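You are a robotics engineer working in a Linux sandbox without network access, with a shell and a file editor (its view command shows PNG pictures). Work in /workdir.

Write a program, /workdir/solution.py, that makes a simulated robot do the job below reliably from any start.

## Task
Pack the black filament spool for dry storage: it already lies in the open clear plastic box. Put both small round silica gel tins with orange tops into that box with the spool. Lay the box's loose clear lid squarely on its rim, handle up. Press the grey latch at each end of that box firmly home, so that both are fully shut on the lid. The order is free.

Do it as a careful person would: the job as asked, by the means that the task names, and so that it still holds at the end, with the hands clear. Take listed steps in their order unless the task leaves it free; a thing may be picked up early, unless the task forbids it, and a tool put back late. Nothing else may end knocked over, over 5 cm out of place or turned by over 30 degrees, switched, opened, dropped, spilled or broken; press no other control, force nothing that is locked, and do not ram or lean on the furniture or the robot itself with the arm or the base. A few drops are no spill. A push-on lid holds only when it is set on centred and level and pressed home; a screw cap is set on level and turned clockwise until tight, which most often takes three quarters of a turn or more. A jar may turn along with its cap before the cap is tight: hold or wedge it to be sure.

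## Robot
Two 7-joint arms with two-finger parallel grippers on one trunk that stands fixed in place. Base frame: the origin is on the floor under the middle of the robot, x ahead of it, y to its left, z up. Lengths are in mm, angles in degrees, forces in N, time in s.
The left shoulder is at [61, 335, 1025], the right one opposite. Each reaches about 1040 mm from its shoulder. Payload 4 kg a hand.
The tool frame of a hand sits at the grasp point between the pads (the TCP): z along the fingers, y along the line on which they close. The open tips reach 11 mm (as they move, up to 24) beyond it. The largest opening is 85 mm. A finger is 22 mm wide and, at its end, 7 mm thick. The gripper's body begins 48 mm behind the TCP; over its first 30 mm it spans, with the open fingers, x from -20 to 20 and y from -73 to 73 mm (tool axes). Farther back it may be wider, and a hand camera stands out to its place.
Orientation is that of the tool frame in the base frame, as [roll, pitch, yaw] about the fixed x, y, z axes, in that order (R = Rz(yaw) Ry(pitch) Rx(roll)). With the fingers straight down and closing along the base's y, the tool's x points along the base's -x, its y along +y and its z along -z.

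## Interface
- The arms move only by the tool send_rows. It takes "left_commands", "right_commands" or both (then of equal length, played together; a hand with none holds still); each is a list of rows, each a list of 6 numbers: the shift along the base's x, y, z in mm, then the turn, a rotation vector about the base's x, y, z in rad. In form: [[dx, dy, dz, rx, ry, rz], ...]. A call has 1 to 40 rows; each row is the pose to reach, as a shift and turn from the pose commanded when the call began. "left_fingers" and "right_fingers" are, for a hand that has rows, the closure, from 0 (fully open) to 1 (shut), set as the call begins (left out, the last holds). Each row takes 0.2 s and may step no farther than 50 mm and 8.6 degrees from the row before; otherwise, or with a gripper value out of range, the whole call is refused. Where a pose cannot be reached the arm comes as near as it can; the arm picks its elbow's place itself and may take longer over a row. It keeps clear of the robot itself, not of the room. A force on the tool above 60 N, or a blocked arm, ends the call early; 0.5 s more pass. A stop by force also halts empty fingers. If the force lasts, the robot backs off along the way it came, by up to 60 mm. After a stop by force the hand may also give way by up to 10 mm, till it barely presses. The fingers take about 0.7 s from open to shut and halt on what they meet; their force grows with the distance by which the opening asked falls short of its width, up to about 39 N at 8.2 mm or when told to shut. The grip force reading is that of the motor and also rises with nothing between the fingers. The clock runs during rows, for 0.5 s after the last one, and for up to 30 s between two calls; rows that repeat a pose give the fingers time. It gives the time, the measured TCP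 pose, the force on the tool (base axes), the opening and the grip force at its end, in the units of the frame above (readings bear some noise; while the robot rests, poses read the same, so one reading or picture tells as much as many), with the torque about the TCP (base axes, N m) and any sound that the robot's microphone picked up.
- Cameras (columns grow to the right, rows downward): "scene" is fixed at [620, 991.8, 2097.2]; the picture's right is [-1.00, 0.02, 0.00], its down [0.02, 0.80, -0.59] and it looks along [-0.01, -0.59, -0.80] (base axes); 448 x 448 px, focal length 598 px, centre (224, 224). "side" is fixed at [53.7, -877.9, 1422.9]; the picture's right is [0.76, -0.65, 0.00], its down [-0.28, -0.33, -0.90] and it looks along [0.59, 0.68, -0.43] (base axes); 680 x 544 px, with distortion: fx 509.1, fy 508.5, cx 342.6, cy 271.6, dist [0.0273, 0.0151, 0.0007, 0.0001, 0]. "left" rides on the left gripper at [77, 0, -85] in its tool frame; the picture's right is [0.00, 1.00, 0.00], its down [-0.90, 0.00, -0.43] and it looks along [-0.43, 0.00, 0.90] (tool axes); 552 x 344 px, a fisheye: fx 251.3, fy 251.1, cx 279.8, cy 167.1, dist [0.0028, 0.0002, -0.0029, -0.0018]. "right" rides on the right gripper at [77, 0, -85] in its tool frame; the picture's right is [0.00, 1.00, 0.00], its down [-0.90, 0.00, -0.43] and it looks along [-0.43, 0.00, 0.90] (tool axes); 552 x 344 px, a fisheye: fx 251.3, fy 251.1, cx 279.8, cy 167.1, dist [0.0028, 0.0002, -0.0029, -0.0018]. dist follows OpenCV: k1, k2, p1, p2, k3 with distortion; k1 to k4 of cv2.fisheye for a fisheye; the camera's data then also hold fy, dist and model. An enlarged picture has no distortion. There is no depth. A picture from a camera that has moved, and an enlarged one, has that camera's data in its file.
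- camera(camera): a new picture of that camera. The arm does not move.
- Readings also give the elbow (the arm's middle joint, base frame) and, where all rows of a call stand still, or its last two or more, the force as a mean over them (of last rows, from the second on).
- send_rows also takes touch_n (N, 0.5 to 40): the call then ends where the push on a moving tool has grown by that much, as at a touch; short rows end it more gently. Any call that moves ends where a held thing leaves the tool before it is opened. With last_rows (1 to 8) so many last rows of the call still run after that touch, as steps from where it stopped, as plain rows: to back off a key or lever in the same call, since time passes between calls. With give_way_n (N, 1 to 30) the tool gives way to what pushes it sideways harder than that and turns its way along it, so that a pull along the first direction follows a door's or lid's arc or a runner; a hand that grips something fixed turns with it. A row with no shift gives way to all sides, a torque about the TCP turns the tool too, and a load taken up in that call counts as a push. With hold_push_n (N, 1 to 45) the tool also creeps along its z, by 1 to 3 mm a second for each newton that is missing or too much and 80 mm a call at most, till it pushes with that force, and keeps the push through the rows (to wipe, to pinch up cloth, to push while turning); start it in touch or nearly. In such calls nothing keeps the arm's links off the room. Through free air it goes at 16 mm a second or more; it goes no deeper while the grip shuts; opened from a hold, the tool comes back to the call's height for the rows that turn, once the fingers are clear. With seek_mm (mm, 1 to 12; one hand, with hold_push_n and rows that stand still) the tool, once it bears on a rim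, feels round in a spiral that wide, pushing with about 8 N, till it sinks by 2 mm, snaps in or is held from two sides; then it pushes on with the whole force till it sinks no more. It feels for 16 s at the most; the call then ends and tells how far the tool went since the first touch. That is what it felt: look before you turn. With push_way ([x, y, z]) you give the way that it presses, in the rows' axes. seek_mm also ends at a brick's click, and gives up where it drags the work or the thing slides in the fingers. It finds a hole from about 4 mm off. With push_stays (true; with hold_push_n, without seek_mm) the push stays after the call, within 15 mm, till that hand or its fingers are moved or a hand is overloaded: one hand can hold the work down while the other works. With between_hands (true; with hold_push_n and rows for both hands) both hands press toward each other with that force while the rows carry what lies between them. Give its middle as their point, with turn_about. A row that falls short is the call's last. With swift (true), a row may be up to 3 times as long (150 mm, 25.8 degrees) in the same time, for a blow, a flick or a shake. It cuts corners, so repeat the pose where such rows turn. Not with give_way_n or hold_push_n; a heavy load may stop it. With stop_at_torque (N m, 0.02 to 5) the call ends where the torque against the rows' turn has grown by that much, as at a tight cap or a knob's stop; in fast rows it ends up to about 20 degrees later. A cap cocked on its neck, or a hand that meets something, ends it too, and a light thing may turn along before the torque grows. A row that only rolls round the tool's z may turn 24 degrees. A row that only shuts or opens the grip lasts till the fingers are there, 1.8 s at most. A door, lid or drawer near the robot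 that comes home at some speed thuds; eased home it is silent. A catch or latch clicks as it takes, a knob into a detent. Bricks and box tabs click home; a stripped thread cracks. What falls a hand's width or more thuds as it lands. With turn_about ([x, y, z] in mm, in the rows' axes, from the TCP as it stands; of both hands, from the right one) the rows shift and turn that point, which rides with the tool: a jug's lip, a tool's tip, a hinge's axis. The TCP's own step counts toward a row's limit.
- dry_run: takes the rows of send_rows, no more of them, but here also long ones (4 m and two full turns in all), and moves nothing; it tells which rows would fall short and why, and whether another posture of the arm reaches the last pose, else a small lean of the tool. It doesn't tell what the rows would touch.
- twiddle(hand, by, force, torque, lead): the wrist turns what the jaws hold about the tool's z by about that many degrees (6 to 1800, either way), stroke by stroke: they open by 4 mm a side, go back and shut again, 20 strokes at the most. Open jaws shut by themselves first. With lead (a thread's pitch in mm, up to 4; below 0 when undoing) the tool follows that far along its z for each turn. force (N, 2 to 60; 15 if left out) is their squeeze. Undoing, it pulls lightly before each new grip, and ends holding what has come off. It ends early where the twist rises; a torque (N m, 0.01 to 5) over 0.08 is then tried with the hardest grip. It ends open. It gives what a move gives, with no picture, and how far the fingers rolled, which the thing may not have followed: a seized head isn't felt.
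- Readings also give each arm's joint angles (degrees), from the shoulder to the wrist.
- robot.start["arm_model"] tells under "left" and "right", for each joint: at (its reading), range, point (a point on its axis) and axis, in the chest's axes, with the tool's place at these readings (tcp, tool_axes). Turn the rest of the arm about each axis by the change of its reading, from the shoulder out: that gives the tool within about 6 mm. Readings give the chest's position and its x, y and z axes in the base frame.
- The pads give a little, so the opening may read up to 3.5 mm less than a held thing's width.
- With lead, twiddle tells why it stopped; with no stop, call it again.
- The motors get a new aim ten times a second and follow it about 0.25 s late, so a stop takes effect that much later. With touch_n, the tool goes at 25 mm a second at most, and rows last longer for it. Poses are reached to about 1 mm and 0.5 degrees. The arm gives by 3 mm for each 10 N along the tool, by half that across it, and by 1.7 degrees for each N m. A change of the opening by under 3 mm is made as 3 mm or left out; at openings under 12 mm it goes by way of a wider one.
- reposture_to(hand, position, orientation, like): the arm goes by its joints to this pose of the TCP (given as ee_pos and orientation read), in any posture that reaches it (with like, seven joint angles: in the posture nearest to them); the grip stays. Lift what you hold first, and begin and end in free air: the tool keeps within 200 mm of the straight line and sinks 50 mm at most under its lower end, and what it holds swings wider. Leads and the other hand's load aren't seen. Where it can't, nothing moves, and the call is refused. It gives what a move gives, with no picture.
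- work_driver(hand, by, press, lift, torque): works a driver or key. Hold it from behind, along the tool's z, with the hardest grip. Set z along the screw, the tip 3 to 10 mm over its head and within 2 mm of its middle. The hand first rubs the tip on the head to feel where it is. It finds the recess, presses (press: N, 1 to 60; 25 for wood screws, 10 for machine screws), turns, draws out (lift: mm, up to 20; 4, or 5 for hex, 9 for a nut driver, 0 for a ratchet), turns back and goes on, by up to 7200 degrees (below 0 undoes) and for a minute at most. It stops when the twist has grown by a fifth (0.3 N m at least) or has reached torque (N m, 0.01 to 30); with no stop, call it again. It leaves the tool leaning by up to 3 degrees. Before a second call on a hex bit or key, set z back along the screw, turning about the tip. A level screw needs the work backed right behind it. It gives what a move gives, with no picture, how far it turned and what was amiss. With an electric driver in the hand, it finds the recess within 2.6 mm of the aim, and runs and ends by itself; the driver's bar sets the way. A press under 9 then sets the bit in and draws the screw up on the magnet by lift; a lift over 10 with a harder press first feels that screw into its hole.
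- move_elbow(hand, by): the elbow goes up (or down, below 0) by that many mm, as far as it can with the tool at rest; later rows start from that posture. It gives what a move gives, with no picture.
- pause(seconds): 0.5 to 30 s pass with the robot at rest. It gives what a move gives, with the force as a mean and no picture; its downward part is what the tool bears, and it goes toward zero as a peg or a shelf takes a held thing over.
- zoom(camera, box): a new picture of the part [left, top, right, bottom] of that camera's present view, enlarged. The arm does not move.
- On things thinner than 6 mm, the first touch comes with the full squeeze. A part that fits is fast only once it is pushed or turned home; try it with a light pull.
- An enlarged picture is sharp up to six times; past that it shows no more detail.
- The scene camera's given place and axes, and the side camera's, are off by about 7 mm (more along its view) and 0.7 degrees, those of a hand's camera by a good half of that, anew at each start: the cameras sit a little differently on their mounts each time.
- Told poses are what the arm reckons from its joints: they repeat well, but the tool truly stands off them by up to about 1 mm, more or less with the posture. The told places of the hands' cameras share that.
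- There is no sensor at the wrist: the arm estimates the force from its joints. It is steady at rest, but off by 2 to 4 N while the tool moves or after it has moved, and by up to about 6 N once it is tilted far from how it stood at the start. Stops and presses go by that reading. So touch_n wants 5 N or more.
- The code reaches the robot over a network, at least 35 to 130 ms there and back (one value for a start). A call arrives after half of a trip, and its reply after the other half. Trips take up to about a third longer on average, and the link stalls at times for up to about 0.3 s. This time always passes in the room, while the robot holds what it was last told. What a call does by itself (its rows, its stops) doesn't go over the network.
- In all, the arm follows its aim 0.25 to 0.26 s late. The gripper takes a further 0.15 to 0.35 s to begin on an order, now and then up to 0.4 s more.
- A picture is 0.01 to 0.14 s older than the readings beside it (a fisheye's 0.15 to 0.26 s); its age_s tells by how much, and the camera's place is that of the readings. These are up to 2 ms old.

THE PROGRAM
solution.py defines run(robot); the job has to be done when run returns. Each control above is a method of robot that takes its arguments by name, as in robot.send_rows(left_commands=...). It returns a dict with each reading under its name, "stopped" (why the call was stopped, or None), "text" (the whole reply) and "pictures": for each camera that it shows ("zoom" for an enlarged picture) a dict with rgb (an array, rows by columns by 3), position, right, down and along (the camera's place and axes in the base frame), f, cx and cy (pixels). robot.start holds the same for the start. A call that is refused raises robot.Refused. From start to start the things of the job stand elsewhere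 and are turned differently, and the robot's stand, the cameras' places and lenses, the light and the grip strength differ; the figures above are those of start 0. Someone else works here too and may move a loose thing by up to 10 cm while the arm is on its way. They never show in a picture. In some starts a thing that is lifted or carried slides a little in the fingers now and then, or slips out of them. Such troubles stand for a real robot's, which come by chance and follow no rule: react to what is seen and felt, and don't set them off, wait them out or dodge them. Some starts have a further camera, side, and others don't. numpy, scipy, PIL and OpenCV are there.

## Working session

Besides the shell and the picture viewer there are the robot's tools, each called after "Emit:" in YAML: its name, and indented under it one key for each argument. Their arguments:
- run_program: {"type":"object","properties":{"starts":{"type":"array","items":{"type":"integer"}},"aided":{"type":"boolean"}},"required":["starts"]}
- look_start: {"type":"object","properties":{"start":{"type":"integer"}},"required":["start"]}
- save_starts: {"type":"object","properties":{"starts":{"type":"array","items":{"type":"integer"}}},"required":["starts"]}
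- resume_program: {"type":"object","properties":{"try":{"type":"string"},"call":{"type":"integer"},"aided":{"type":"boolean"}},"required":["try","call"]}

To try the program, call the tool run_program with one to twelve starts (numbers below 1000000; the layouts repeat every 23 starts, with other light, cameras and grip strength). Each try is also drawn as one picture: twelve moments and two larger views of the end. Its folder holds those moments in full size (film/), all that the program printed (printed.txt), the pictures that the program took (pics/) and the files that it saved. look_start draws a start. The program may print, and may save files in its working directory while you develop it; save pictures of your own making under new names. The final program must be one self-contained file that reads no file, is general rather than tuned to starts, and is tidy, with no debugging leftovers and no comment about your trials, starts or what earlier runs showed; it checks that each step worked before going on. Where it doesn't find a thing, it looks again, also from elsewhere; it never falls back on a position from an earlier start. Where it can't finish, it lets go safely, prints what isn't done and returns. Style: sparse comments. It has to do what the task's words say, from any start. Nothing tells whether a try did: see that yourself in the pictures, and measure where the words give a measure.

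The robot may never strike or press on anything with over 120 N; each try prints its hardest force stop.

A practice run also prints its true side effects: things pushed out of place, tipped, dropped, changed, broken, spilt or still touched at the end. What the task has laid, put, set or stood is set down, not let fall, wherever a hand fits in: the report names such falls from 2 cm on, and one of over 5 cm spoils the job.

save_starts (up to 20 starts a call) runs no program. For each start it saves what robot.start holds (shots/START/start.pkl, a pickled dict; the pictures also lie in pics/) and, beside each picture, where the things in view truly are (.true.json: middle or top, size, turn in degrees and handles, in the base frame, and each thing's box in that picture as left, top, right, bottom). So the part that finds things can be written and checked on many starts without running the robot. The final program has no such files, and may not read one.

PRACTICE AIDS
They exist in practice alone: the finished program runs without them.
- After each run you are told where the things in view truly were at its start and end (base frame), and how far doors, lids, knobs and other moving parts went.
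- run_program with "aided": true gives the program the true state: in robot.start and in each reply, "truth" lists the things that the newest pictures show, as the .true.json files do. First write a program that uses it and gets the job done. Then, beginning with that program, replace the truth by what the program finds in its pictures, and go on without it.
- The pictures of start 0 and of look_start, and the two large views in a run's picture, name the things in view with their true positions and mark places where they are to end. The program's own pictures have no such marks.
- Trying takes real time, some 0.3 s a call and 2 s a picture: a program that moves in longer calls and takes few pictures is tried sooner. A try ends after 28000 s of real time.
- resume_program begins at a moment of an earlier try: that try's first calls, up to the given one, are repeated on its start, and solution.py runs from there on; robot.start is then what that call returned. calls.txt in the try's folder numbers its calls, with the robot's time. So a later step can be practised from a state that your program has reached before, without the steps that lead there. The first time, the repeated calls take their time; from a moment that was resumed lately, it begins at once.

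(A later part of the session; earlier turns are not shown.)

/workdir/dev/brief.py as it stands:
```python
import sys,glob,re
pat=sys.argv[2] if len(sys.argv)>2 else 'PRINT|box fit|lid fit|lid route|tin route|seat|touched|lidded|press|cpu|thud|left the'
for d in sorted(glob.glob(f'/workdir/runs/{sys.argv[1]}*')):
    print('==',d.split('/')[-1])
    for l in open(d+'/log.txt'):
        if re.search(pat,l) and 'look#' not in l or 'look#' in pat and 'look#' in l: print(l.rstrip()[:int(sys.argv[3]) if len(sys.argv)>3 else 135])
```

Emit:
run_program:
  starts: [100,101,102,103,104,105,106,107,108,109,110,111]

```text
start 100: the program ran to its end; ended at 268 s after 107 calls; force stops 0; side effects: none; picture: runs/028_start100/film.png
truly, at the start (base frame, mm): silica gel tin middle [530.0, 500.0, 751.0], turned -90.0 degrees; low storage box top [750.0, 150.0, 744.0], turned 0.0 degrees; silica gel tin middle [530.0, 430.0, 751.0], turned -90.0 degrees; low storage box lid middle [700.0, -337.0, 765.0], turned -94.0 degrees; low storage box rim top [750.0, 150.0, 980.0], turned 0.0 degrees; low storage box front latch middle [750.0, -132.0, 950.0], turned to 70.0 degrees (shut 0.0, open 70.0); low storage box back latch middle [750.0, 432.0, 950.0], turned to 70.0 degrees (shut 0.0, open 70.0)
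truly, at the end (base frame, mm): silica gel tin middle [751.0, 296.0, 755.0], turned -105.0 degrees; low storage box top [750.0, 146.0, 744.0], turned 1.0 degrees; silica gel tin middle [802.0, 220.0, 755.0], turned -149.0 degrees; low storage box lid middle [750.0, 148.0, 993.0], turned 1.0 degrees; low storage box rim top [750.0, 146.0, 980.0], turned 1.0 degrees; low storage box front latch middle [753.0, -108.0, 972.0], turned to 0.0 degrees (shut 0.0, open 70.0); low storage box back latch middle [748.0, 399.0, 972.0], turned to 0.0 degrees (shut 0.0, open 70.0); filament spool middle [761.0, 38.0, 775.0], turned 1.0 degrees; shaft coupler middle [1016.0, -414.0, 949.0], turned -90.0 degrees; mouse mat middle [775.0, 635.0, 741.0], turned -87.0 degrees; mouse middle [730.0, 675.0, 761.0], turned -65.0 degrees; low storage box middle [750.0, 146.0, 860.0], turned 1.0 degrees; shaft coupler middle [1019.0, -448.0, 949.0], turned -107.0 degrees; bed spring middle [1014.0, -411.0, 884.0], turned -97.0 degrees; bed spring middle [1013.0, -437.0, 884.0], turned -87.0 degrees; orange organiser top row left drawer middle [1054.0, -448.0, 948.0], slid to 0.0 (shut 0.0, open 80.0)
truly, parts that move: low storage box front latch turns from 0 (shut) to 70 (open) degrees: 70 at the start, -0 to 70 on the way, 0 at the end; low storage box back latch turns from 0 (shut) to 70 (open) degrees: 70 at the start, -0 to 70 on the way, 0 at the end; mouse wheel turns from 0 (shut) to 360 (open) degrees: 0 at the start, 0 to 0 on the way, 0 at the end; left desk unit top drawer slides from 0 (shut) to 400 (open) mm: 0 at the start, 0 to 0 on the way, 0 at the end; left desk unit fourth drawer slides from 0 (shut) to 400 (open) mm: 0 at the start, 0 to 0 on the way, 0 at the end; left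 desk unit middle drawer slides from 0 (shut) to 400 (open) mm: 0 at the start, 0 to 0 on the way, 0 at the end; orange organiser top row left drawer slides from 0 (shut) to 80 (open) mm: 0 at the start, 0 to 0 on the way, 0 at the end; middle desk unit top drawer slides from 0 (shut) to 400 (open) mm: 0 at the start, 0 to 0 on the way, 0 at the end

start 101: the program ran to its end; ended at 352 s after 147 calls; force stops 0; side effects: box low was pushed out of place; picture: runs/028_start101/film.png
truly, at the start (base frame, mm): silica gel tin middle [92.0, 658.0, 751.0], turned -45.0 degrees; low storage box top [495.0, 566.0, 744.0], turned 45.0 degrees; silica gel tin middle [276.0, 492.0, 751.0], turned 124.0 degrees; low storage box lid middle [834.0, 198.0, 765.0], turned -45.0 degrees; low storage box rim top [495.0, 566.0, 980.0], turned 45.0 degrees; low storage box front latch middle [694.0, 366.0, 950.0], turned to 70.0 degrees (shut 0.0, open 70.0); low storage box back latch middle [295.0, 765.0, 950.0], turned to 70.0 degrees (shut 0.0, open 70.0)
truly, at the end (base frame, mm): silica gel tin middle [321.0, 674.0, 755.0], turned -54.0 degrees; low storage box top [444.0, 620.0, 744.0], turned 44.0 degrees; silica gel tin middle [411.0, 732.0, 755.0], turned 121.0 degrees; low storage box lid middle [445.0, 618.0, 993.0], turned 44.0 degrees; low storage box rim top [444.0, 620.0, 980.0], turned 44.0 degrees; low storage box front latch middle [620.0, 438.0, 972.0], turned to 0.0 degrees (shut 0.0, open 70.0); low storage box back latch middle [269.0, 803.0, 972.0], turned to 0.0 degrees (shut 0.0, open 70.0); mouse middle [95.0, 958.0, 761.0], turned -24.0 degrees; mouse mat middle [155.0, 959.0, 741.0], turned -46.0 degrees; filament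 spool middle [526.0, 549.0, 775.0], turned 44.0 degrees; low storage box middle [444.0, 620.0, 860.0], turned 44.0 degrees
truly, parts that move: low storage box front latch turns from 0 (shut) to 70 (open) degrees: 70 at the start, -0 to 70 on the way, 0 at the end; low storage box back latch turns from 0 (shut) to 70 (open) degrees: 70 at the start, -0 to 70 on the way, 0 at the end; desk light power switch slides from 0 (shut) to 14 (open) mm: 14 at the start, 14 to 14 on the way, 14 at the end; mouse wheel turns from 0 (shut) to 360 (open) degrees: 0 at the start, 0 to 0 on the way, 0 at the end; left desk unit top drawer slides from 0 (shut) to 400 (open) mm: 0 at the start, 0 to 0 on the way, 0 at the end; left desk unit fourth drawer slides from 0 (shut) to 400 (open) mm: 0 at the start, 0 to 0 on the way, 0 at the end; middle desk unit top drawer slides from 0 (shut) to 400 (open) mm: 0 at the start, 0 to 0 on the way, 0 at the end; middle desk unit fourth drawer slides from 0 (shut) to 400 (open) mm: 0 at the start, 0 to 0 on the way, 0 at the end
262 The left arm fell short of its goal.
275 While backing off, the right arm fell short of its goal.
291 The box was moved.

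start 102: the program ran to its end; ended at 260 s after 102 calls; force stops 0; side effects: none; picture: runs/028_start102/film.png
truly, at the start (base frame, mm): silica gel tin middle [577.0, 531.0, 751.0], turned -90.0 degrees; low storage box top [800.0, 150.0, 744.0], turned 0.0 degrees; silica gel tin middle [588.0, 312.0, 751.0], turned 161.0 degrees; low storage box lid middle [780.0, -350.0, 765.0], turned -90.0 degrees; low storage box rim top [800.0, 150.0, 980.0], turned 0.0 degrees; low storage box front latch middle [800.0, -132.0, 950.0], turned to 70.0 degrees (shut 0.0, open 70.0); low storage box back latch middle [800.0, 432.0, 950.0], turned to 70.0 degrees (shut 0.0, open 70.0)
truly, at the end (base frame, mm): silica gel tin middle [822.0, 274.0, 755.0], turned -119.0 degrees; low storage box top [801.0, 148.0, 744.0], turned 1.0 degrees; silica gel tin middle [876.0, 225.0, 755.0], turned 136.0 degrees; low storage box lid middle [801.0, 150.0, 993.0], turned 1.0 degrees; low storage box rim top [801.0, 148.0, 980.0], turned 1.0 degrees; low storage box front latch middle [804.0, -106.0, 972.0], turned to 0.0 degrees (shut 0.0, open 70.0); low storage box back latch middle [798.0, 401.0, 972.0], turned to 0.0 degrees (shut 0.0, open 70.0); filament spool middle [812.0, 40.0, 775.0], turned 1.0 degrees; mouse mat middle [825.0, 635.0, 741.0], turned -87.0 degrees; shaft coupler middle [1066.0, -414.0, 949.0], turned -90.0 degrees; mouse middle [780.0, 675.0, 761.0], turned -65.0 degrees; low storage box middle [801.0, 148.0, 860.0], turned 1.0 degrees; shaft coupler middle [1069.0, -448.0, 949.0], turned -107.0 degrees; bed spring middle [1064.0, -411.0, 884.0], turned -97.0 degrees; bed spring middle [1063.0, -437.0, 884.0], turned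 -87.0 degrees
truly, parts that move: low storage box front latch turns from 0 (shut) to 70 (open) degrees: 70 at the start, -0 to 70 on the way, 0 at the end; low storage box back latch turns from 0 (shut) to 70 (open) degrees: 70 at the start, -0 to 70 on the way, 0 at the end; mouse wheel turns from 0 (shut) to 360 (open) degrees: 0 at the start, 0 to 0 on the way, 0 at the end; office chair seat turns from 0 (shut) to 360 (open) degrees: -0 at the start, -0 to -0 on the way, -0 at the end; left desk unit top drawer slides from 0 (shut) to 400 (open) mm: 0 at the start, 0 to 0 on the way, 0 at the end; left desk unit fourth drawer slides from 0 (shut) to 400 (open) mm: 0 at the start, 0 to 0 on the way, 0 at the end; orange organiser top row left drawer slides from 0 (shut) to 80 (open) mm: 0 at the start, 0 to 0 on the way, 0 at the end; portal printer print head slides from -135 (shut) to 135 (open) mm: -110 at the start, -110 to -110 on the way, -110 at the end

start 103: the program ran to its end; ended at 276 s after 95 calls; force stops 0; side effects: none; picture: runs/028_start103/film.png
truly, at the start (base frame, mm): silica gel tin middle [226.0, 539.0, 751.0], turned 50.0 degrees; low storage box top [495.0, 566.0, 744.0], turned 45.0 degrees; silica gel tin middle [141.0, 608.0, 751.0], turned -45.0 degrees; low storage box lid middle [834.0, 198.0, 765.0], turned -45.0 degrees; low storage box rim top [495.0, 566.0, 980.0], turned 45.0 degrees; low storage box front latch middle [695.0, 366.0, 950.0], turned to 70.0 degrees (shut 0.0, open 70.0); low storage box back latch middle [295.0, 765.0, 950.0], turned to 70.0 degrees (shut 0.0, open 70.0); low storage box middle [495.0, 566.0, 860.0], turned 45.0 degrees
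truly, at the end (base frame, mm): silica gel tin middle [444.0, 546.0, 755.0], turned 21.0 degrees; low storage box top [496.0, 566.0, 744.0], turned 45.0 degrees; silica gel tin middle [457.0, 671.0, 755.0], turned 15.0 degrees; low storage box lid middle [497.0, 567.0, 993.0], turned 45.0 degrees; low storage box rim top [496.0, 566.0, 980.0], turned 45.0 degrees; low storage box front latch middle [676.0, 388.0, 972.0], turned to 0.0 degrees (shut 0.0, open 70.0); low storage box back latch middle [316.0, 745.0, 972.0], turned to 0.0 degrees (shut 0.0, open 70.0); mouse mat middle [170.0, 926.0, 741.0], turned -42.0 degrees; mouse middle [110.0, 923.0, 761.0], turned -20.0 degrees; filament spool middle [580.0, 497.0, 775.0], turned 45.0 degrees; shaft coupler middle [1082.0, 355.0, 949.0], turned -45.0 degrees; low storage box middle [496.0, 566.0, 860.0], turned 45.0 degrees; shaft coupler middle [1108.0, 334.0, 949.0], turned -62.0 degrees; bed spring middle [1078.0, 355.0, 884.0], turned -52.0 degrees
truly, parts that move: low storage box front latch turns from 0 (shut) to 70 (open) degrees: 70 at the start, 0 to 70 on the way, 0 at the end; low storage box back latch turns from 0 (shut) to 70 (open) degrees: 70 at the start, -0 to 70 on the way, 0 at the end; mouse wheel turns from 0 (shut) to 360 (open) degrees: 0 at the start, 0 to 0 on the way, 0 at the end; left desk unit top drawer slides from 0 (shut) to 400 (open) mm: 0 at the start, 0 to 0 on the way, 0 at the end; left desk unit fourth drawer slides from 0 (shut) to 400 (open) mm: 0 at the start, 0 to 0 on the way, 0 at the end; left desk unit middle drawer slides from 0 (shut) to 400 (open) mm: 0 at the start, 0 to 0 on the way, 0 at the end; middle desk unit top drawer slides from 0 (shut) to 400 (open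) mm: 0 at the start, 0 to 0 on the way, 0 at the end; middle desk unit fourth drawer slides from 0 (shut) to 400 (open) mm: 0 at the start, 0 to 0 on the way, 0 at the end

start 104: the program ran to its end; ended at 306 s after 119 calls; force stops 0; side effects: none; picture: runs/028_start104/film.png
truly, at the start (base frame, mm): silica gel tin middle [530.0, 450.0, 751.0], turned -90.0 degrees; low storage box top [750.0, 100.0, 744.0], turned 0.0 degrees; silica gel tin middle [536.0, 253.0, 751.0], turned -153.0 degrees; low storage box lid middle [730.0, -400.0, 765.0], turned -90.0 degrees; low storage box rim top [750.0, 100.0, 980.0], turned 0.0 degrees; low storage box front latch middle [750.0, -182.0, 950.0], turned to 70.0 degrees (shut 0.0, open 70.0); low storage box back latch middle [750.0, 382.0, 950.0], turned to 70.0 degrees (shut 0.0, open 70.0)
truly, at the end (base frame, mm): silica gel tin middle [728.0, 199.0, 755.0], turned -97.0 degrees; low storage box top [751.0, 99.0, 744.0], turned 0.0 degrees; silica gel tin middle [825.0, 200.0, 755.0], turned 159.0 degrees; low storage box lid middle [749.0, 101.0, 993.0], turned 0.0 degrees; low storage box rim top [751.0, 99.0, 980.0], turned 0.0 degrees; low storage box front latch middle [751.0, -154.0, 972.0], turned to 0.0 degrees (shut 0.0, open 70.0); low storage box back latch middle [750.0, 352.0, 972.0], turned to 0.0 degrees (shut 0.0, open 70.0); shaft coupler middle [1016.0, -464.0, 949.0], turned -90.0 degrees; mouse mat middle [775.0, 585.0, 741.0], turned -87.0 degrees; mouse middle [730.0, 625.0, 761.0], turned -65.0 degrees; filament spool middle [761.0, -9.0, 775.0], turned 0.0 degrees; shaft coupler middle [1019.0, -498.0, 949.0], turned -107.0 degrees; bed spring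 middle [1014.0, -461.0, 884.0], turned -97.0 degrees; low storage box middle [751.0, 99.0, 860.0], turned 0.0 degrees; bed spring middle [1013.0, -487.0, 884.0], turned -87.0 degrees; orange organiser top row left drawer middle [1054.0, -498.0, 948.0], slid to 0.0 (shut 0.0, open 80.0)
truly, parts that move: low storage box front latch turns from 0 (shut) to 70 (open) degrees: 70 at the start, -0 to 70 on the way, 0 at the end; low storage box back latch turns from 0 (shut) to 70 (open) degrees: 70 at the start, -0 to 70 on the way, 0 at the end; mouse wheel turns from 0 (shut) to 360 (open) degrees: 0 at the start, 0 to 0 on the way, 0 at the end; left desk unit top drawer slides from 0 (shut) to 400 (open) mm: 0 at the start, 0 to 0 on the way, 0 at the end; left desk unit fourth drawer slides from 0 (shut) to 400 (open) mm: 0 at the start, 0 to 0 on the way, 0 at the end; orange organiser top row left drawer slides from 0 (shut) to 80 (open) mm: 0 at the start, 0 to 0 on the way, 0 at the end; orange organiser second row left drawer slides from 0 (shut) to 80 (open) mm: 0 at the start, 0 to 0 on the way, 0 at the end; orange organiser top row right drawer slides from 0 (shut) to 80 (open) mm: 0 at the start, 0 to 0 on the way, 0 at the end
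51 The left arm stopped: stopped in row 7 (left hand): the held thing left the tool; the commanded pose is now the measured one.

start 105: the program ran to its end; ended at 314 s after 119 calls; force stops 0; side effects: none; picture: runs/028_start105/film.png
truly, at the start (base frame, mm): silica gel tin middle [530.0, 500.0, 751.0], turned -90.0 degrees; low storage box top [750.0, 150.0, 744.0], turned 0.0 degrees; silica gel tin middle [530.0, 430.0, 751.0], turned -90.0 degrees; low storage box lid middle [720.0, -330.0, 765.0], turned 83.0 degrees; low storage box rim top [750.0, 150.0, 980.0], turned 0.0 degrees; low storage box front latch middle [750.0, -132.0, 950.0], turned to 70.0 degrees (shut 0.0, open 70.0); low storage box back latch middle [750.0, 432.0, 950.0], turned to 70.0 degrees (shut 0.0, open 70.0)
truly, at the end (base frame, mm): silica gel tin middle [752.0, 300.0, 755.0], turned -105.0 degrees; low storage box top [750.0, 148.0, 744.0], turned 0.0 degrees; silica gel tin middle [751.0, 199.0, 755.0], turned -157.0 degrees; low storage box lid middle [750.0, 149.0, 993.0], turned 0.0 degrees; low storage box rim top [750.0, 148.0, 980.0], turned 0.0 degrees; low storage box front latch middle [751.0, -105.0, 972.0], turned to 0.0 degrees (shut 0.0, open 70.0); low storage box back latch middle [750.0, 402.0, 972.0], turned to 0.0 degrees (shut 0.0, open 70.0); shaft coupler middle [1016.0, -414.0, 949.0], turned -90.0 degrees; mouse mat middle [775.0, 635.0, 741.0], turned -87.0 degrees; mouse middle [730.0, 675.0, 761.0], turned -65.0 degrees; filament spool middle [760.0, 40.0, 775.0], turned 0.0 degrees; shaft coupler middle [1019.0, -448.0, 949.0], turned -107.0 degrees; bed spring middle [1014.0, -411.0, 884.0], turned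 -97.0 degrees; low storage box middle [750.0, 148.0, 860.0], turned 0.0 degrees; bed spring middle [1013.0, -437.0, 884.0], turned -87.0 degrees; orange organiser top row left drawer middle [1054.0, -448.0, 948.0], slid to 0.0 (shut 0.0, open 80.0)
truly, parts that move: low storage box front latch turns from 0 (shut) to 70 (open) degrees: 70 at the start, -0 to 70 on the way, 0 at the end; low storage box back latch turns from 0 (shut) to 70 (open) degrees: 70 at the start, -0 to 70 on the way, 0 at the end; mouse wheel turns from 0 (shut) to 360 (open) degrees: 0 at the start, 0 to 0 on the way, 0 at the end; left desk unit top drawer slides from 0 (shut) to 400 (open) mm: 0 at the start, 0 to 0 on the way, 0 at the end; left desk unit fourth drawer slides from 0 (shut) to 400 (open) mm: 0 at the start, 0 to 0 on the way, 0 at the end; left desk unit middle drawer slides from 0 (shut) to 400 (open) mm: 0 at the start, 0 to 0 on the way, 0 at the end; orange organiser top row left drawer slides from 0 (shut) to 80 (open) mm: 0 at the start, 0 to 0 on the way, 0 at the end; orange organiser second row left drawer slides from 0 (shut) to 80 (open) mm: 0 at the start, 0 to 0 on the way, 0 at the end

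start 106: the program ran to its end; ended at 413 s after 171 calls; force stops 0; side effects: silica gel tin was let fall 4 cm into its place; picture: runs/028_start106/film.png
truly, at the start (base frame, mm): silica gel tin middle [92.0, 658.0, 751.0], turned -45.0 degrees; low storage box top [495.0, 566.0, 744.0], turned 45.0 degrees; silica gel tin middle [243.0, 511.0, 751.0], turned 12.0 degrees; low storage box lid middle [834.0, 198.0, 765.0], turned -45.0 degrees; low storage box rim top [495.0, 566.0, 980.0], turned 45.0 degrees; low storage box front latch middle [695.0, 366.0, 950.0], turned to 70.0 degrees (shut 0.0, open 70.0); low storage box back latch middle [295.0, 765.0, 950.0], turned to 70.0 degrees (shut 0.0, open 70.0)
truly, at the end (base frame, mm): silica gel tin middle [84.0, 678.0, 764.0], turned -98.0 degrees; low storage box top [492.0, 568.0, 744.0], turned 45.0 degrees; silica gel tin middle [417.0, 713.0, 755.0], turned 15.0 degrees; low storage box lid middle [492.0, 569.0, 993.0], turned 45.0 degrees; low storage box rim top [492.0, 568.0, 980.0], turned 45.0 degrees; low storage box front latch middle [671.0, 389.0, 972.0], turned to 0.0 degrees (shut 0.0, open 70.0); low storage box back latch middle [313.0, 747.0, 972.0], turned to 0.0 degrees (shut 0.0, open 70.0); mouse mat middle [170.0, 926.0, 741.0], turned -42.0 degrees; mouse middle [110.0, 923.0, 761.0], turned -20.0 degrees; filament spool middle [575.0, 498.0, 775.0], turned 45.0 degrees; low storage box middle [492.0, 568.0, 860.0], turned 45.0 degrees; shaft coupler middle [1082.0, 355.0, 949.0], turned -45.0 degrees
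truly, parts that move: low storage box front latch turns from 0 (shut) to 70 (open) degrees: 70 at the start, 0 to 70 on the way, 0 at the end; low storage box back latch turns from 0 (shut) to 70 (open) degrees: 70 at the start, -0 to 70 on the way, 0 at the end; mouse wheel turns from 0 (shut) to 360 (open) degrees: 0 at the start, 0 to 0 on the way, 0 at the end; orange organiser top row left drawer slides from 0 (shut) to 80 (open) mm: 0 at the start, 0 to 0 on the way, 0 at the end; orange organiser top row right drawer slides from 0 (shut) to 80 (open) mm: 0 at the start, 0 to 0 on the way, 0 at the end; orange organiser second row left drawer slides from 0 (shut) to 80 (open) mm: 0 at the start, 0 to 0 on the way, 0 at the end; portal printer print head slides from -135 (shut) to 135 (open) mm: -110 at the start, -110 to -110 on the way, -110 at the end; left desk unit top drawer slides from 0 (shut) to 400 (open) mm: 0 at the start, 0 to 0 on the way, 0 at the end
42 The left arm stopped: stopped in row 4 (left hand): the held thing left the tool; the commanded pose is now the measured one.
230 A tin was not found.
292 A tin was not found.
292 Not done: the tins are not both in the box.

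start 107: the program ran to its end; ended at 265 s after 101 calls; force stops 0; side effects: none; picture: runs/028_start107/film.png
truly, at the start (base frame, mm): silica gel tin middle [530.0, 450.0, 751.0], turned -90.0 degrees; low storage box top [750.0, 100.0, 744.0], turned 0.0 degrees; silica gel tin middle [528.0, 322.0, 751.0], turned -5.0 degrees; low storage box lid middle [730.0, -400.0, 765.0], turned -90.0 degrees; low storage box rim top [750.0, 100.0, 980.0], turned 0.0 degrees; low storage box front latch middle [750.0, -182.0, 950.0], turned to 70.0 degrees (shut 0.0, open 70.0); low storage box back latch middle [750.0, 382.0, 950.0], turned to 70.0 degrees (shut 0.0, open 70.0)
truly, at the end (base frame, mm): silica gel tin middle [776.0, 227.0, 755.0], turned -85.0 degrees; low storage box top [752.0, 100.0, 744.0], turned 0.0 degrees; silica gel tin middle [829.0, 177.0, 755.0], turned -75.0 degrees; low storage box lid middle [751.0, 101.0, 993.0], turned 0.0 degrees; low storage box rim top [752.0, 100.0, 980.0], turned 0.0 degrees; low storage box front latch middle [752.0, -154.0, 972.0], turned to 0.0 degrees (shut 0.0, open 70.0); low storage box back latch middle [752.0, 353.0, 972.0], turned to 0.0 degrees (shut 0.0, open 70.0); shaft coupler middle [1016.0, -464.0, 949.0], turned -90.0 degrees; mouse wheel middle [757.0, 638.0, 770.0], turned to 0.0 degrees (shut 0.0, open 360.0); mouse mat middle [775.0, 585.0, 741.0], turned -87.0 degrees; filament spool middle [762.0, -8.0, 775.0], turned 0.0 degrees; mouse middle [730.0, 625.0, 761.0], turned -65.0 degrees; shaft coupler middle [1019.0, -498.0, 949.0], turned -107.0 degrees; bed spring middle [1014.0, -461.0, 884.0], turned -97.0 degrees; low storage box middle [752.0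, 100.0, 860.0], turned 0.0 degrees; bed spring middle [1013.0, -487.0, 884.0], turned -87.0 degrees
truly, parts that move: low storage box front latch turns from 0 (shut) to 70 (open) degrees: 70 at the start, -0 to 70 on the way, 0 at the end; low storage box back latch turns from 0 (shut) to 70 (open) degrees: 70 at the start, -0 to 70 on the way, 0 at the end; mouse wheel turns from 0 (shut) to 360 (open) degrees: 0 at the start, 0 to 0 on the way, 0 at the end; left desk unit top drawer slides from 0 (shut) to 400 (open) mm: 0 at the start, 0 to 0 on the way, 0 at the end; left desk unit fourth drawer slides from 0 (shut) to 400 (open) mm: 0 at the start, 0 to 0 on the way, 0 at the end; orange organiser top row left drawer slides from 0 (shut) to 80 (open) mm: 0 at the start, 0 to 0 on the way, 0 at the end; middle desk unit top drawer slides from 0 (shut) to 400 (open) mm: 0 at the start, 0 to 0 on the way, 0 at the end; middle desk unit fourth drawer slides from 0 (shut) to 400 (open) mm: 0 at the start, 0 to 0 on the way, 0 at the end

start 108: the program ran to its end; ended at 272 s after 101 calls; force stops 0; side effects: none; picture: runs/028_start108/film.png
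truly, at the start (base frame, mm): silica gel tin middle [530.0, 450.0, 751.0], turned -90.0 degrees; low storage box top [750.0, 100.0, 744.0], turned 0.0 degrees; silica gel tin middle [537.0, 287.0, 751.0], turned 86.0 degrees; low storage box lid middle [730.0, -400.0, 765.0], turned -90.0 degrees; low storage box rim top [750.0, 100.0, 980.0], turned 0.0 degrees; low storage box front latch middle [750.0, -182.0, 950.0], turned to 70.0 degrees (shut 0.0, open 70.0); low storage box back latch middle [750.0, 382.0, 950.0], turned to 70.0 degrees (shut 0.0, open 70.0)
truly, at the end (base frame, mm): silica gel tin middle [775.0, 224.0, 755.0], turned -90.0 degrees; low storage box top [750.0, 99.0, 744.0], turned 0.0 degrees; silica gel tin middle [827.0, 173.0, 755.0], turned 78.0 degrees; low storage box lid middle [750.0, 100.0, 993.0], turned 0.0 degrees; low storage box rim top [750.0, 99.0, 980.0], turned 0.0 degrees; low storage box front latch middle [752.0, -155.0, 972.0], turned to 0.0 degrees (shut 0.0, open 70.0); low storage box back latch middle [749.0, 352.0, 972.0], turned to 0.0 degrees (shut 0.0, open 70.0); shaft coupler middle [1017.0, -464.0, 949.0], turned -90.0 degrees; mouse mat middle [775.0, 585.0, 741.0], turned -87.0 degrees; filament spool middle [761.0, -9.0, 775.0], turned 0.0 degrees; mouse middle [730.0, 625.0, 761.0], turned -65.0 degrees; shaft coupler middle [1019.0, -498.0, 949.0], turned -107.0 degrees; bed spring middle [1014.0, -461.0, 884.0], turned -97.0 degrees; low storage box middle [750.0, 99.0, 860.0], turned 0.0 degrees; bed spring middle [1013.0, -487.0, 884.0], turned -87.0 degrees; orange organiser top row left drawer middle [1054.0, -498.0, 948.0], slid to 0.0 (shut 0.0, open 80.0)
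truly, parts that move: low storage box front latch turns from 0 (shut) to 70 (open) degrees: 70 at the start, -0 to 70 on the way, 0 at the end; low storage box back latch turns from 0 (shut) to 70 (open) degrees: 70 at the start, -0 to 70 on the way, 0 at the end; mouse wheel turns from 0 (shut) to 360 (open) degrees: 0 at the start, 0 to 0 on the way, 0 at the end; left desk unit top drawer slides from 0 (shut) to 400 (open) mm: 0 at the start, 0 to 0 on the way, 0 at the end; left desk unit fourth drawer slides from 0 (shut) to 400 (open) mm: 0 at the start, 0 to 0 on the way, 0 at the end; desk light power switch slides from 0 (shut) to 14 (open) mm: 14 at the start, 14 to 14 on the way, 14 at the end; orange organiser top row left drawer slides from 0 (shut) to 80 (open) mm: 0 at the start, 0 to 0 on the way, 0 at the end; orange organiser second row left drawer slides from 0 (shut) to 80 (open) mm: 0 at the start, 0 to 0 on the way, 0 at the end

start 109: the program ran to its end; ended at 371 s after 170 calls; force stops 0; side effects: silica on the floor; silica was dropped, not set down; picture: runs/028_start109/film.png
truly, at the start (base frame, mm): silica gel tin middle [530.0, 450.0, 751.0], turned -90.0 degrees; low storage box top [750.0, 100.0, 744.0], turned 0.0 degrees; silica gel tin middle [538.0, 263.0, 751.0], turned 1.0 degrees; low storage box lid middle [730.0, -400.0, 765.0], turned -90.0 degrees; low storage box rim top [750.0, 100.0, 980.0], turned 0.0 degrees; low storage box front latch middle [750.0, -182.0, 950.0], turned to 70.0 degrees (shut 0.0, open 70.0); low storage box back latch middle [750.0, 382.0, 950.0], turned to 70.0 degrees (shut 0.0, open 70.0)
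truly, at the end (base frame, mm): silica gel tin middle [719.0, 229.0, 755.0], turned -90.0 degrees; low storage box top [743.0, 104.0, 744.0], turned 0.0 degrees; silica gel tin middle [526.0, 408.0, 11.0], turned -9.0 degrees; low storage box lid middle [745.0, 102.0, 993.0], turned 0.0 degrees; low storage box rim top [743.0, 104.0, 980.0], turned 0.0 degrees; low storage box front latch middle [742.0, -150.0, 972.0], turned to 0.0 degrees (shut 0.0, open 70.0); low storage box back latch middle [745.0, 357.0, 972.0], turned to 0.0 degrees (shut 0.0, open 70.0); shaft coupler middle [1016.0, -464.0, 949.0], turned -90.0 degrees; filament spool middle [753.0, -5.0, 775.0], turned 0.0 degrees; mouse mat middle [775.0, 585.0, 741.0], turned -87.0 degrees; mouse middle [730.0, 625.0, 761.0], turned -65.0 degrees; shaft coupler middle [1019.0, -498.0, 949.0], turned -107.0 degrees; bed spring middle [1014.0, -461.0, 884.0], turned -97.0 degrees; low storage box middle [743.0, 104.0, 860.0], turned 0.0 degrees; bed spring middle [1013.0, -487.0, 884.0], turned -87.0 degrees; orange organiser top row left drawer middle [1054.0, -498.0, 948.0], slid to 0.0 (shut 0.0, open 80.0)
truly, parts that move: low storage box front latch turns from 0 (shut) to 70 (open) degrees: 70 at the start, -0 to 70 on the way, 0 at the end; low storage box back latch turns from 0 (shut) to 70 (open) degrees: 70 at the start, -0 to 70 on the way, 0 at the end; desk light power switch slides from 0 (shut) to 14 (open) mm: 14 at the start, 14 to 14 on the way, 14 at the end; left desk unit top drawer slides from 0 (shut) to 400 (open) mm: 0 at the start, 0 to 0 on the way, 0 at the end; left desk unit fourth drawer slides from 0 (shut) to 400 (open) mm: 0 at the start, 0 to 0 on the way, 0 at the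 end; mouse wheel turns from 0 (shut) to 360 (open) degrees: 0 at the start, 0 to 0 on the way, 0 at the end; portal printer print head slides from -135 (shut) to 135 (open) mm: -110 at the start, -110 to -110 on the way, -110 at the end; orange organiser top row left drawer slides from 0 (shut) to 80 (open) mm: 0 at the start, 0 to 0 on the way, 0 at the end
92 The left arm stopped: stopped in row 5 (left hand): the held thing left the tool; the commanded pose is now the measured one.
125 The left arm stopped: stopped in row 15 (left hand): the held thing left the tool; the commanded pose is now the measured one.
171 A tin was not found.
210 A tin was not found.
210 Not done: the tins are not both in the box.

start 110: the program ran to its end; ended at 270 s after 101 calls; force stops 0; side effects: none; picture: runs/028_start110/film.png
truly, at the start (base frame, mm): silica gel tin middle [530.0, 508.0, 751.0], turned -174.0 degrees; low storage box top [750.0, 100.0, 744.0], turned 0.0 degrees; silica gel tin middle [530.0, 380.0, 751.0], turned -90.0 degrees; low storage box lid middle [730.0, -400.0, 765.0], turned -90.0 degrees; low storage box rim top [750.0, 100.0, 980.0], turned 0.0 degrees; low storage box front latch middle [750.0, -182.0, 950.0], turned to 70.0 degrees (shut 0.0, open 70.0); low storage box back latch middle [750.0, 382.0, 950.0], turned to 70.0 degrees (shut 0.0, open 70.0)
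truly, at the end (base frame, mm): silica gel tin middle [801.0, 227.0, 755.0], turned -179.0 degrees; low storage box top [751.0, 99.0, 744.0], turned 0.0 degrees; silica gel tin middle [753.0, 152.0, 755.0], turned -79.0 degrees; low storage box lid middle [751.0, 101.0, 993.0], turned 0.0 degrees; low storage box rim top [751.0, 99.0, 980.0], turned 0.0 degrees; low storage box front latch middle [752.0, -154.0, 972.0], turned to 0.0 degrees (shut 0.0, open 70.0); low storage box back latch middle [750.0, 353.0, 972.0], turned to 0.0 degrees (shut 0.0, open 70.0); shaft coupler middle [1016.0, -464.0, 949.0], turned -90.0 degrees; mouse mat middle [775.0, 585.0, 741.0], turned -87.0 degrees; mouse middle [730.0, 625.0, 761.0], turned -65.0 degrees; filament spool middle [761.0, -9.0, 775.0], turned 0.0 degrees; shaft coupler middle [1019.0, -498.0, 949.0], turned -107.0 degrees; bed spring middle [1014.0, -461.0, 884.0], turned -97.0 degrees; low storage box middle [751.0, 99.0, 860.0], turned 0.0 degrees; bed spring middle [1013.0, -487.0, 884.0], turned -87.0 degrees; orange organiser top row left drawer middle [1054.0, -498.0, 948.0], slid to 0.0 (shut 0.0, open 80.0)
truly, parts that move: low storage box front latch turns from 0 (shut) to 70 (open) degrees: 70 at the start, -0 to 70 on the way, 0 at the end; low storage box back latch turns from 0 (shut) to 70 (open) degrees: 70 at the start, -0 to 70 on the way, 0 at the end; office chair seat turns from 0 (shut) to 360 (open) degrees: -0 at the start, -0 to -0 on the way, -0 at the end; mouse wheel turns from 0 (shut) to 360 (open) degrees: 0 at the start, 0 to 0 on the way, 0 at the end; keyboard right key slides from 0 (shut) to 4 (open) mm: -0 at the start, -0 to -0 on the way, -0 at the end; keyboard down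 key slides from 0 (shut) to 4 (open) mm: -0 at the start, -0 to -0 on the way, -0 at the end; left desk unit top drawer slides from 0 (shut) to 400 (open) mm: 0 at the start, 0 to 0 on the way, 0 at the end; left desk unit fourth drawer slides from 0 (shut) to 400 (open) mm: 0 at the start, 0 to 0 on the way, 0 at the end

start 111: the program ran to its end; ended at 269 s after 104 calls; force stops 0; side effects: none; picture: runs/028_start111/film.png
truly, at the start (base frame, mm): silica gel tin middle [530.0, 450.0, 751.0], turned -90.0 degrees; low storage box top [750.0, 100.0, 744.0], turned 0.0 degrees; silica gel tin middle [542.0, 302.0, 751.0], turned -1.0 degrees; low storage box lid middle [730.0, -400.0, 765.0], turned -90.0 degrees; low storage box rim top [750.0, 100.0, 980.0], turned 0.0 degrees; low storage box front latch middle [750.0, -182.0, 950.0], turned to 70.0 degrees (shut 0.0, open 70.0); low storage box back latch middle [750.0, 382.0, 950.0], turned to 70.0 degrees (shut 0.0, open 70.0)
truly, at the end (base frame, mm): silica gel tin middle [726.0, 226.0, 755.0], turned -90.0 degrees; low storage box top [751.0, 99.0, 744.0], turned 0.0 degrees; silica gel tin middle [826.0, 201.0, 755.0], turned -24.0 degrees; low storage box lid middle [751.0, 101.0, 993.0], turned 0.0 degrees; low storage box rim top [751.0, 99.0, 980.0], turned 0.0 degrees; low storage box front latch middle [752.0, -154.0, 972.0], turned to 0.0 degrees (shut 0.0, open 70.0); low storage box back latch middle [750.0, 352.0, 972.0], turned to 0.0 degrees (shut 0.0, open 70.0); shaft coupler middle [1017.0, -464.0, 949.0], turned -90.0 degrees; mouse mat middle [775.0, 585.0, 741.0], turned -87.0 degrees; mouse middle [730.0, 625.0, 761.0], turned -65.0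 degrees; filament spool middle [761.0, -9.0, 775.0], turned 0.0 degrees; shaft coupler middle [1019.0, -498.0, 949.0], turned -107.0 degrees; bed spring middle [1014.0, -461.0, 884.0], turned -97.0 degrees; low storage box middle [751.0, 99.0, 860.0], turned 0.0 degrees; bed spring middle [1013.0, -487.0, 884.0], turned -87.0 degrees; orange organiser top row left drawer middle [1054.0, -498.0, 948.0], slid to 0.0 (shut 0.0, open 80.0)
truly, parts that move: low storage box front latch turns from 0 (shut) to 70 (open) degrees: 70 at the start, -0 to 70 on the way, 0 at the end; low storage box back latch turns from 0 (shut) to 70 (open) degrees: 70 at the start, -0 to 70 on the way, 0 at the end; left desk unit top drawer slides from 0 (shut) to 400 (open) mm: 0 at the start, 0 to 0 on the way, 0 at the end; left desk unit fourth drawer slides from 0 (shut) to 400 (open) mm: 0 at the start, 0 to 0 on the way, 0 at the end; mouse wheel turns from 0 (shut) to 360 (open) degrees: 0 at the start, 0 to 0 on the way, 0 at the end; orange organiser top row left drawer slides from 0 (shut) to 80 (open) mm: 0 at the start, 0 to 0 on the way, 0 at the end; portal printer print head slides from -135 (shut) to 135 (open) mm: -110 at the start, -110 to -110 on the way, -110 at the end; middle desk unit top drawer slides from 0 (shut) to 400 (open) mm: 0 at the start, 0 to 0 on the way, 0 at the end
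```

```bash
cd /workdir/dev; python3 brief.py 028 'tin route|inland|grasp|placed|left the' 150 | grep -v 'PRINT' | grep -v 'grasp [0-9]\.' ; echo; sed -n '/lid route/,$p' /workdir/runs/028_start101/log.txt | cut -c1-190
```

```text
== 028_start100
   25 tin route left 2.38 None [[<530.8 499.4 766.9 |60.0> 20.0] [<748.9 297.0 770.9 |45.0> 20.0]]
   44 grasp 48.1 <528.0 495.6 767.5 |60.0> [0.82 1.46 -2.42]
   44 inland [0.00 0.00 273]
   59 placed 48.1 [-0.33 0.01 0.35] [-0.50 -0.30 0.60]
   75 tin route left 6.4 None [[<526.7 427.3 766.9 |30.0> 20.0] [<798.2 226.0 770.9 |-30.0> 20.0]]
   90 grasp 48.1 <526.1 427.6 766.8 |30.0> [1.97 -0.01 -1.53]
   90 inland [0.00 0.00 273]
  105 placed 48.1 [-0.02 0.23 -0.45] [1.10 2.40 0.70]
  171 grasp 10.0 <596.1 -304.7 786.7 |-127.5> [-0.62 -2.39 0.04]
== 028_start101
   18 tin route left 11.1 None [[<95.1 656.3 765.9 |-172.5> 10.0] [<373.5 617.1 769.9 |180.0> 10.0]]
   38 grasp 47.7 <94.8 657.0 766.2 |-172.4> [-0.50 0.36 0.80]
   38 inland [21.1 21.3 274]
   53 placed 47.7 [0.54 -0.29 0.32] [0.80 -0.60 2.70]
   66 tin route left 65 [31.2 12.5 4.7 115 -141 -97 37.2] [[<280.9 480.9 763.4 |105.0> 58] [<459.5 675.0 780.7 |105.0> 30.0]]
   97 grasp 46.8 <278.5 482.7 763.3 |105.2> [-1.96 -2.77 -1.39]
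   97 inland [14.5 -54 277]
  112 placed 46.8 [0.03 0.30 -0.84] [-1.40 0.00 -0.70]
== 028_start102
   23 tin route left 6.5 None [[<574.3 530.1 766.9 |45.0> 20.0] [<821.0 275.1 770.9 |15.0> 20.0]]
   41 grasp 46.4 <574.1 528.7 767.2 |44.9> [1.94 -2.46 1.76]
   41 inland [70 0.09 273]
   58 placed 46.4 [-0.49 0.47 6.5] [-0.40 -2.70 1.40]
   67 tin route left 21.0 None [[<578.0 313.3 767.0 |0.0> 30.0] [<870.4 229.3 771.0 |-30.0> 30.0]]
   84 grasp 46.7 <580.8 312.4 766.0 |0.0> [1.58 -1.60 1.56]
   84 inland [0.00 0.00 273]
   98 placed 46.4 [-1.03 0.34 7.6] [1.30 -3.1 0.70]
== 028_start103
   18 tin route left 25.9 None [[<138.5 609.4 766.9 |-30.0> 20.0] [<454.5 669.8 770.9 |30.0> 20.0]]
   37 grasp 46.5 <137.8 610.2 766.9 |-30.1> [-2.20 -0.19 0.28]
   37 inland [0.00 0.00 273]
   52 placed 46.5 [-1.49 -1.01 4.6] [-3.7 -2.20 -1.50]
   60 tin route left 88 [-112 11.2 6.1 117 140 -98 -35.1] [[<217.5 542.0 763.4 |-15.0> 58] [<443.8 544.2 780.7 |-45.0> 30.0]]
  112 grasp 47.5 <216.8 542.2 764.0 |-15.4> [-3.2 -0.55 -2.26]
  112 inland [-54 14.5 277]
  126 placed 47.5 [0.09 0.15 0.06] [-2.90 1.00 0.40]
== 028_start104
   26 tin route left 6.1 None [[<527.2 449.5 765.9 |15.0> 10.0] [<722.2 224.1 769.9 |15.0> 10.0]]
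   46 grasp 46.4 <527.1 449.8 765.9 |14.9> [1.20 -2.15 0.79]
   46 inland [50.0 0.14 274]
   51   >> call 17 [] stopped in row 7 (left hand): the held thing left the tool; the commanded pose i
   67 tin route left 5.8 None [[<562.5 427.0 765.9 |-15.0> 10.0] [<722.9 200.5 769.9 |-15.0> 10.0]]
   84 grasp 48.0 <562.7 426.9 766.0 |-15.1> [0.10 -1.47 1.77]
   84 inland [0.00 0.00 274]
   99 placed 48.0 [0.51 -0.01 -0.28] [-1.10 -0.90 1.60]
  107 tin route left 15.2 None [[<527.2 250.5 767.0 |30.0> 30.0] [<819.1 201.7 771.0 |-15.0> 30.0]]
  124 grasp 48.0 <531.4 250.2 766.5 |29.9> [-0.66 -1.12 1.60]
  124 inland [0.00 0.00 273]
  139 placed 47.6 [0.10 -0.11 -0.54] [-0.10 -0.90 2.00]
  204 grasp 10.0 <622.8 -375.9 787.4 |-115.4> [-3.0 5.5 -3.4]
== 028_start105
   25 tin route left 7.9 None [[<529.6 496.9 766.9 |60.0> 20.0] [<748.1 297.2 770.9 |45.0> 20.0]]
   44 grasp 48.0 <527.6 496.5 767.3 |60.0> [-0.01 0.07 -0.05]
   44 inland [0.00 0.00 273]
   59 placed 48.0 [0.24 0.09 0.55] [0.50 0.80 1.60]
   75 tin route left 7.3 None [[<526.1 430.0 766.9 |7.5> 20.0] [<749.0 203.7 770.9 |-60.0> 20.0]]
   90 grasp 47.6 <525.6 430.0 767.4 |7.6> [0.32 -0.25 -0.88]
   90 inland [0.00 0.00 273]
  105 placed 47.6 [-0.11 0.04 0.55] [1.90 0.60 2.10]
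== 028_start106
   18 tin route left 11.0 None [[<91.1 658.7 765.9 |-172.5> 10.0] [<371.1 618.3 769.9 |180.0> 10.0]]
   38 grasp 47.7 <94.3 658.0 765.9 |-172.5> [-0.34 -1.11 1.09]
   38 inland [21.2 21.2 274]
   42   >> call 15 [] stopped in row 4 (left hand): the held thing left the tool; the commanded pose i
  113 tin route left 64 [25.5 11.0 4.7 117 -142 -97 35.7] [[<244.0 503.2 763.4 |112.5> 58] [<420.2 711.1 780.7 |120.0> 30.0]]
  138 grasp 47.4 <245.2 502.9 763.9 |112.9> [-0.84 -4.7 1.34]
  138 inland [21.4 -52 277]
  154 placed 46.2 [0.28 -0.08 -0.24] [0.40 -2.50 0.80]
== 028_start107
   23 tin route left 2.57 None [[<525.3 447.6 766.9 |30.0> 20.0] [<771.8 224.7 770.9 |30.0> 20.0]]
   42 grasp 48.0 <526.9 448.9 766.7 |30.0> [-0.51 -1.02 3.1]
   42 inland [70 0.59 273]
   58 placed 47.5 [0.71 0.07 0.55] [-1.60 -0.30 2.70]
   67 tin route left 16.1 None [[<522.5 317.5 767.0 |37.5> 30.0] [<821.0 179.7 771.0 |-30.0> 30.0]]
   86 grasp 46.8 <523.6 318.9 767.0 |37.6> [-2.27 -1.85 2.42]
   86 inland [0.00 0.00 273]
  101 placed 46.3 [0.99 0.27 6.4] [-4.3 0.90 7.5]
== 028_start108
   23 tin route left 2.53 None [[<526.5 447.7 766.9 |30.0> 20.0] [<772.1 223.1 770.9 |30.0> 20.0]]
   42 grasp 48.0 <527.6 448.3 766.9 |29.9> [1.22 2.63 -0.01]
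   42 inland [70 0.30 273]
   59 placed 48.0 [-0.11 0.80 -0.25] [-0.10 1.50 0.20]
   68 tin route left 25.5 None [[<530.3 288.2 766.9 |157.5> 20.0] [<823.3 176.8 770.9 |150.0> 20.0]]
   90 grasp 46.8 <533.2 287.8 767.5 |157.8> [-0.85 0.88 -1.41]
   90 inland [0.00 0.00 273]
  104 placed 46.8 [-0.22 -0.30 0.35] [-1.00 0.00 2.70]
== 028_start109
   26 tin route left 7.2 None [[<529.4 447.8 765.9 |15.0> 10.0] [<723.2 222.8 769.9 |15.0> 10.0]]
   45 grasp 46.4 <527.5 449.0 765.6 |14.9> [0.08 -0.28 -0.56]
   45 inland [50.0 -0.20 274]
   61 placed 46.4 [-1.06 -1.17 9.4] [-0.50 0.60 -1.00]
   75 tin route left 17.2 None [[<532.4 257.9 767.0 |37.5> 30.0] [<819.2 196.7 771.0 |15.0> 30.0]]
   90 grasp 47.6 <532.1 258.6 766.7 |37.5> [1.45 -1.58 -2.77]
   90 inland [-16.0 -12.3 273]
   92   >> call 35 [] stopped in row 5 (left hand): the held thing left the tool; the commanded pose i
  103 tin route left 11.5 None [[<523.7 255.9 767.0 |30.0> 30.0] [<819.5 199.5 771.0 |-15.0> 30.0]]
  120 grasp 48.0 <527.8 255.7 767.2 |29.8> [0.12 -1.60 -3.1]
  120 inland [0.00 0.00 273]
  125   >> call 49 ['heard: thud'] stopped in row 15 (left hand): the held thing left the tool; the commanded pose
  267 grasp 10.0 <623.1 -376.7 787.7 |-107.4> [-1.48 -2.55 3.0]
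== 028_start110
   26 tin route left 6.7 None [[<525.3 506.6 766.9 |15.0> 20.0] [<797.0 226.1 770.9 |15.0> 20.0]]
   46 grasp 47.2 <526.2 507.4 766.7 |15.1> [-0.13 -0.20 2.76]
   46 inland [70 0.49 273]
   64 placed 46.4 [-0.27 -0.32 0.15] [0.00 0.50 2.90]
   72 tin route left 13.2 None [[<526.4 383.9 766.9 |-67.5> 20.0] [<749.9 155.5 770.9 |-60.0> 20.0]]
   91 grasp 47.6 <529.6 384.5 767.3 |-67.6> [-2.25 -0.64 1.54]
   91 inland [0.00 0.00 273]
  105 placed 47.2 [0.04 0.40 0.45] [-2.90 1.10 2.90]
== 028_start111
   26 tin route left 6.5 None [[<527.1 451.7 765.9 |15.0> 10.0] [<722.7 226.3 769.9 |15.0> 10.0]]
   46 grasp 46.3 <526.4 450.1 765.6 |15.0> [-0.37 -0.22 0.53]
   46 inland [50.0 0.07 274]
   61 placed 46.3 [-0.10 0.04 -0.08] [-0.60 0.10 3.7]
   75 tin route left 18.9 None [[<536.5 300.5 767.0 |37.5> 30.0] [<819.0 201.0 771.0 |15.0> 30.0]]
   90 grasp 47.6 <536.6 299.6 766.9 |37.4> [1.20 -1.20 0.92]
   90 inland [-16.0 -12.3 273]
  105 placed 47.2 [0.45 -0.28 0.16] [-1.10 0.40 1.80]

  143 lid route left 21.3 [35.4 25.3 3.1 96 -99 -36.0 147] [30 -1 0] [<700.7 131.1 1090.0 |-70.4> <700.7 131.1 811.3 |-70.4> <743.6 138.8 786.9 |-70.4> <743.4 138.6 808.5 |-71.4> <742.4 123.
  150 look#16 call 54 carry_lid.check_lid left
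  150 lid seen <835.8 196.9 740.0 |135.2> 0.50
  150 look#17 call 55 carry_lid.follow_box scene
  150 follow 0.54 0.54 2.23
  161 grasp 9.6 <743.8 139.3 786.6 |-70.6> [-0.93 -1.00 -2.90]
  174 look#18 call 62 carry_lid.follow_box scene
  174 follow 0.46 0.46 3.3
  179   >> call 64 [] stopped in row 6 (left hand): the force on the tool changed by as much as was as
  179 touched [-0.45 0.58 11.0] [-1.70 -0.10 -2.30]
  187 seat 8 [0.75 -0.92 -0.10] 9.9
  195 view left [497 565 980] 30 [<439.1 473.3 1259.4 |57.8> 10.1 None]
  198 look#19 call 71 study_closed_box.views left
  198 view left [497 565 980] -30 [<388.4 569.2 1259.4 |-2.2> 16.8 [-123 20.4 -101 73 6.9 84 28.5]]
  213 look#20 call 74 study_closed_box.views left
  213 lid on box <496.8 565.2 740.0 |45.2> <-1.0 -0.6 224.8 |-0.1> 0.21 0.99 0.64 1.49 {-1: 70, 1: 70}
  213 latch route left 18.1 [-123 50 -47.8 68 -28.2 86 104]
  223 latch route right 36.3 None
  228 look#21 call 78 press_latches.follow_box scene
  228 follow 0.35 0.35 4.8
  241   >> call 83 ['heard: click'] None
  245   >> call 84 ['heard: click'] None
  258 press [27.5 15.9] 6.0 2
  262 PRINT The left arm fell short of its goal.
  275 PRINT While backing off, the right arm fell short of its goal.
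  276 view left [497 565 980] 30 [<465.2 529.0 1215.9 |48.8> 10.7 None]
  280 look#22 call 105 study_closed_box.views left
  280 view left [497 565 980] -30 [<332.7 571.3 1230.7 |-2.2> 8.0 None]
  284 look#23 call 107 study_closed_box.views left
  284 lid on box <478.3 591.2 740.0 |46.2> <-3.8 0.2 228.0 |-1.8> 0.90 0.84 0.63 12.8 {-1: 15, 1: 15}
  284 latch route left 11.7 None
  289 latch route right 44.8 None
  291 look#24 call 110 press_latches.follow_box scene
  291 follow 0.25 0.52 73
  291 PRINT The box was moved.
  293 view left [457 646 980] 30 [<416.4 545.6 1259.4 |68.0> 10.0 None]
  297 look#25 call 114 study_closed_box.views left
  297 view left [457 646 980] -30 [<294.4 623.3 1230.7 |8.0> 8.0 None]
  300 look#26 call 116 study_closed_box.views left
  300 lid on box <448.5 651.1 740.0 |44.5> <-24.4 -61.6 226.1 |-0.1> 0.92 0.81 0.51 67 {-1: 15, 1: 15}
  300 latch route left 17.4 None
  306 latch route right 34.3 None
  308 look#27 call 119 press_latches.follow_box scene
  308 follow 0.51 0.54 37.7
  324   >> call 125 [] stopped in row 17 (right hand): the arm was blocked (hand on something outside);
  346 press [18.0 15.4] 12.2 2
  352 cpu 36.7
```

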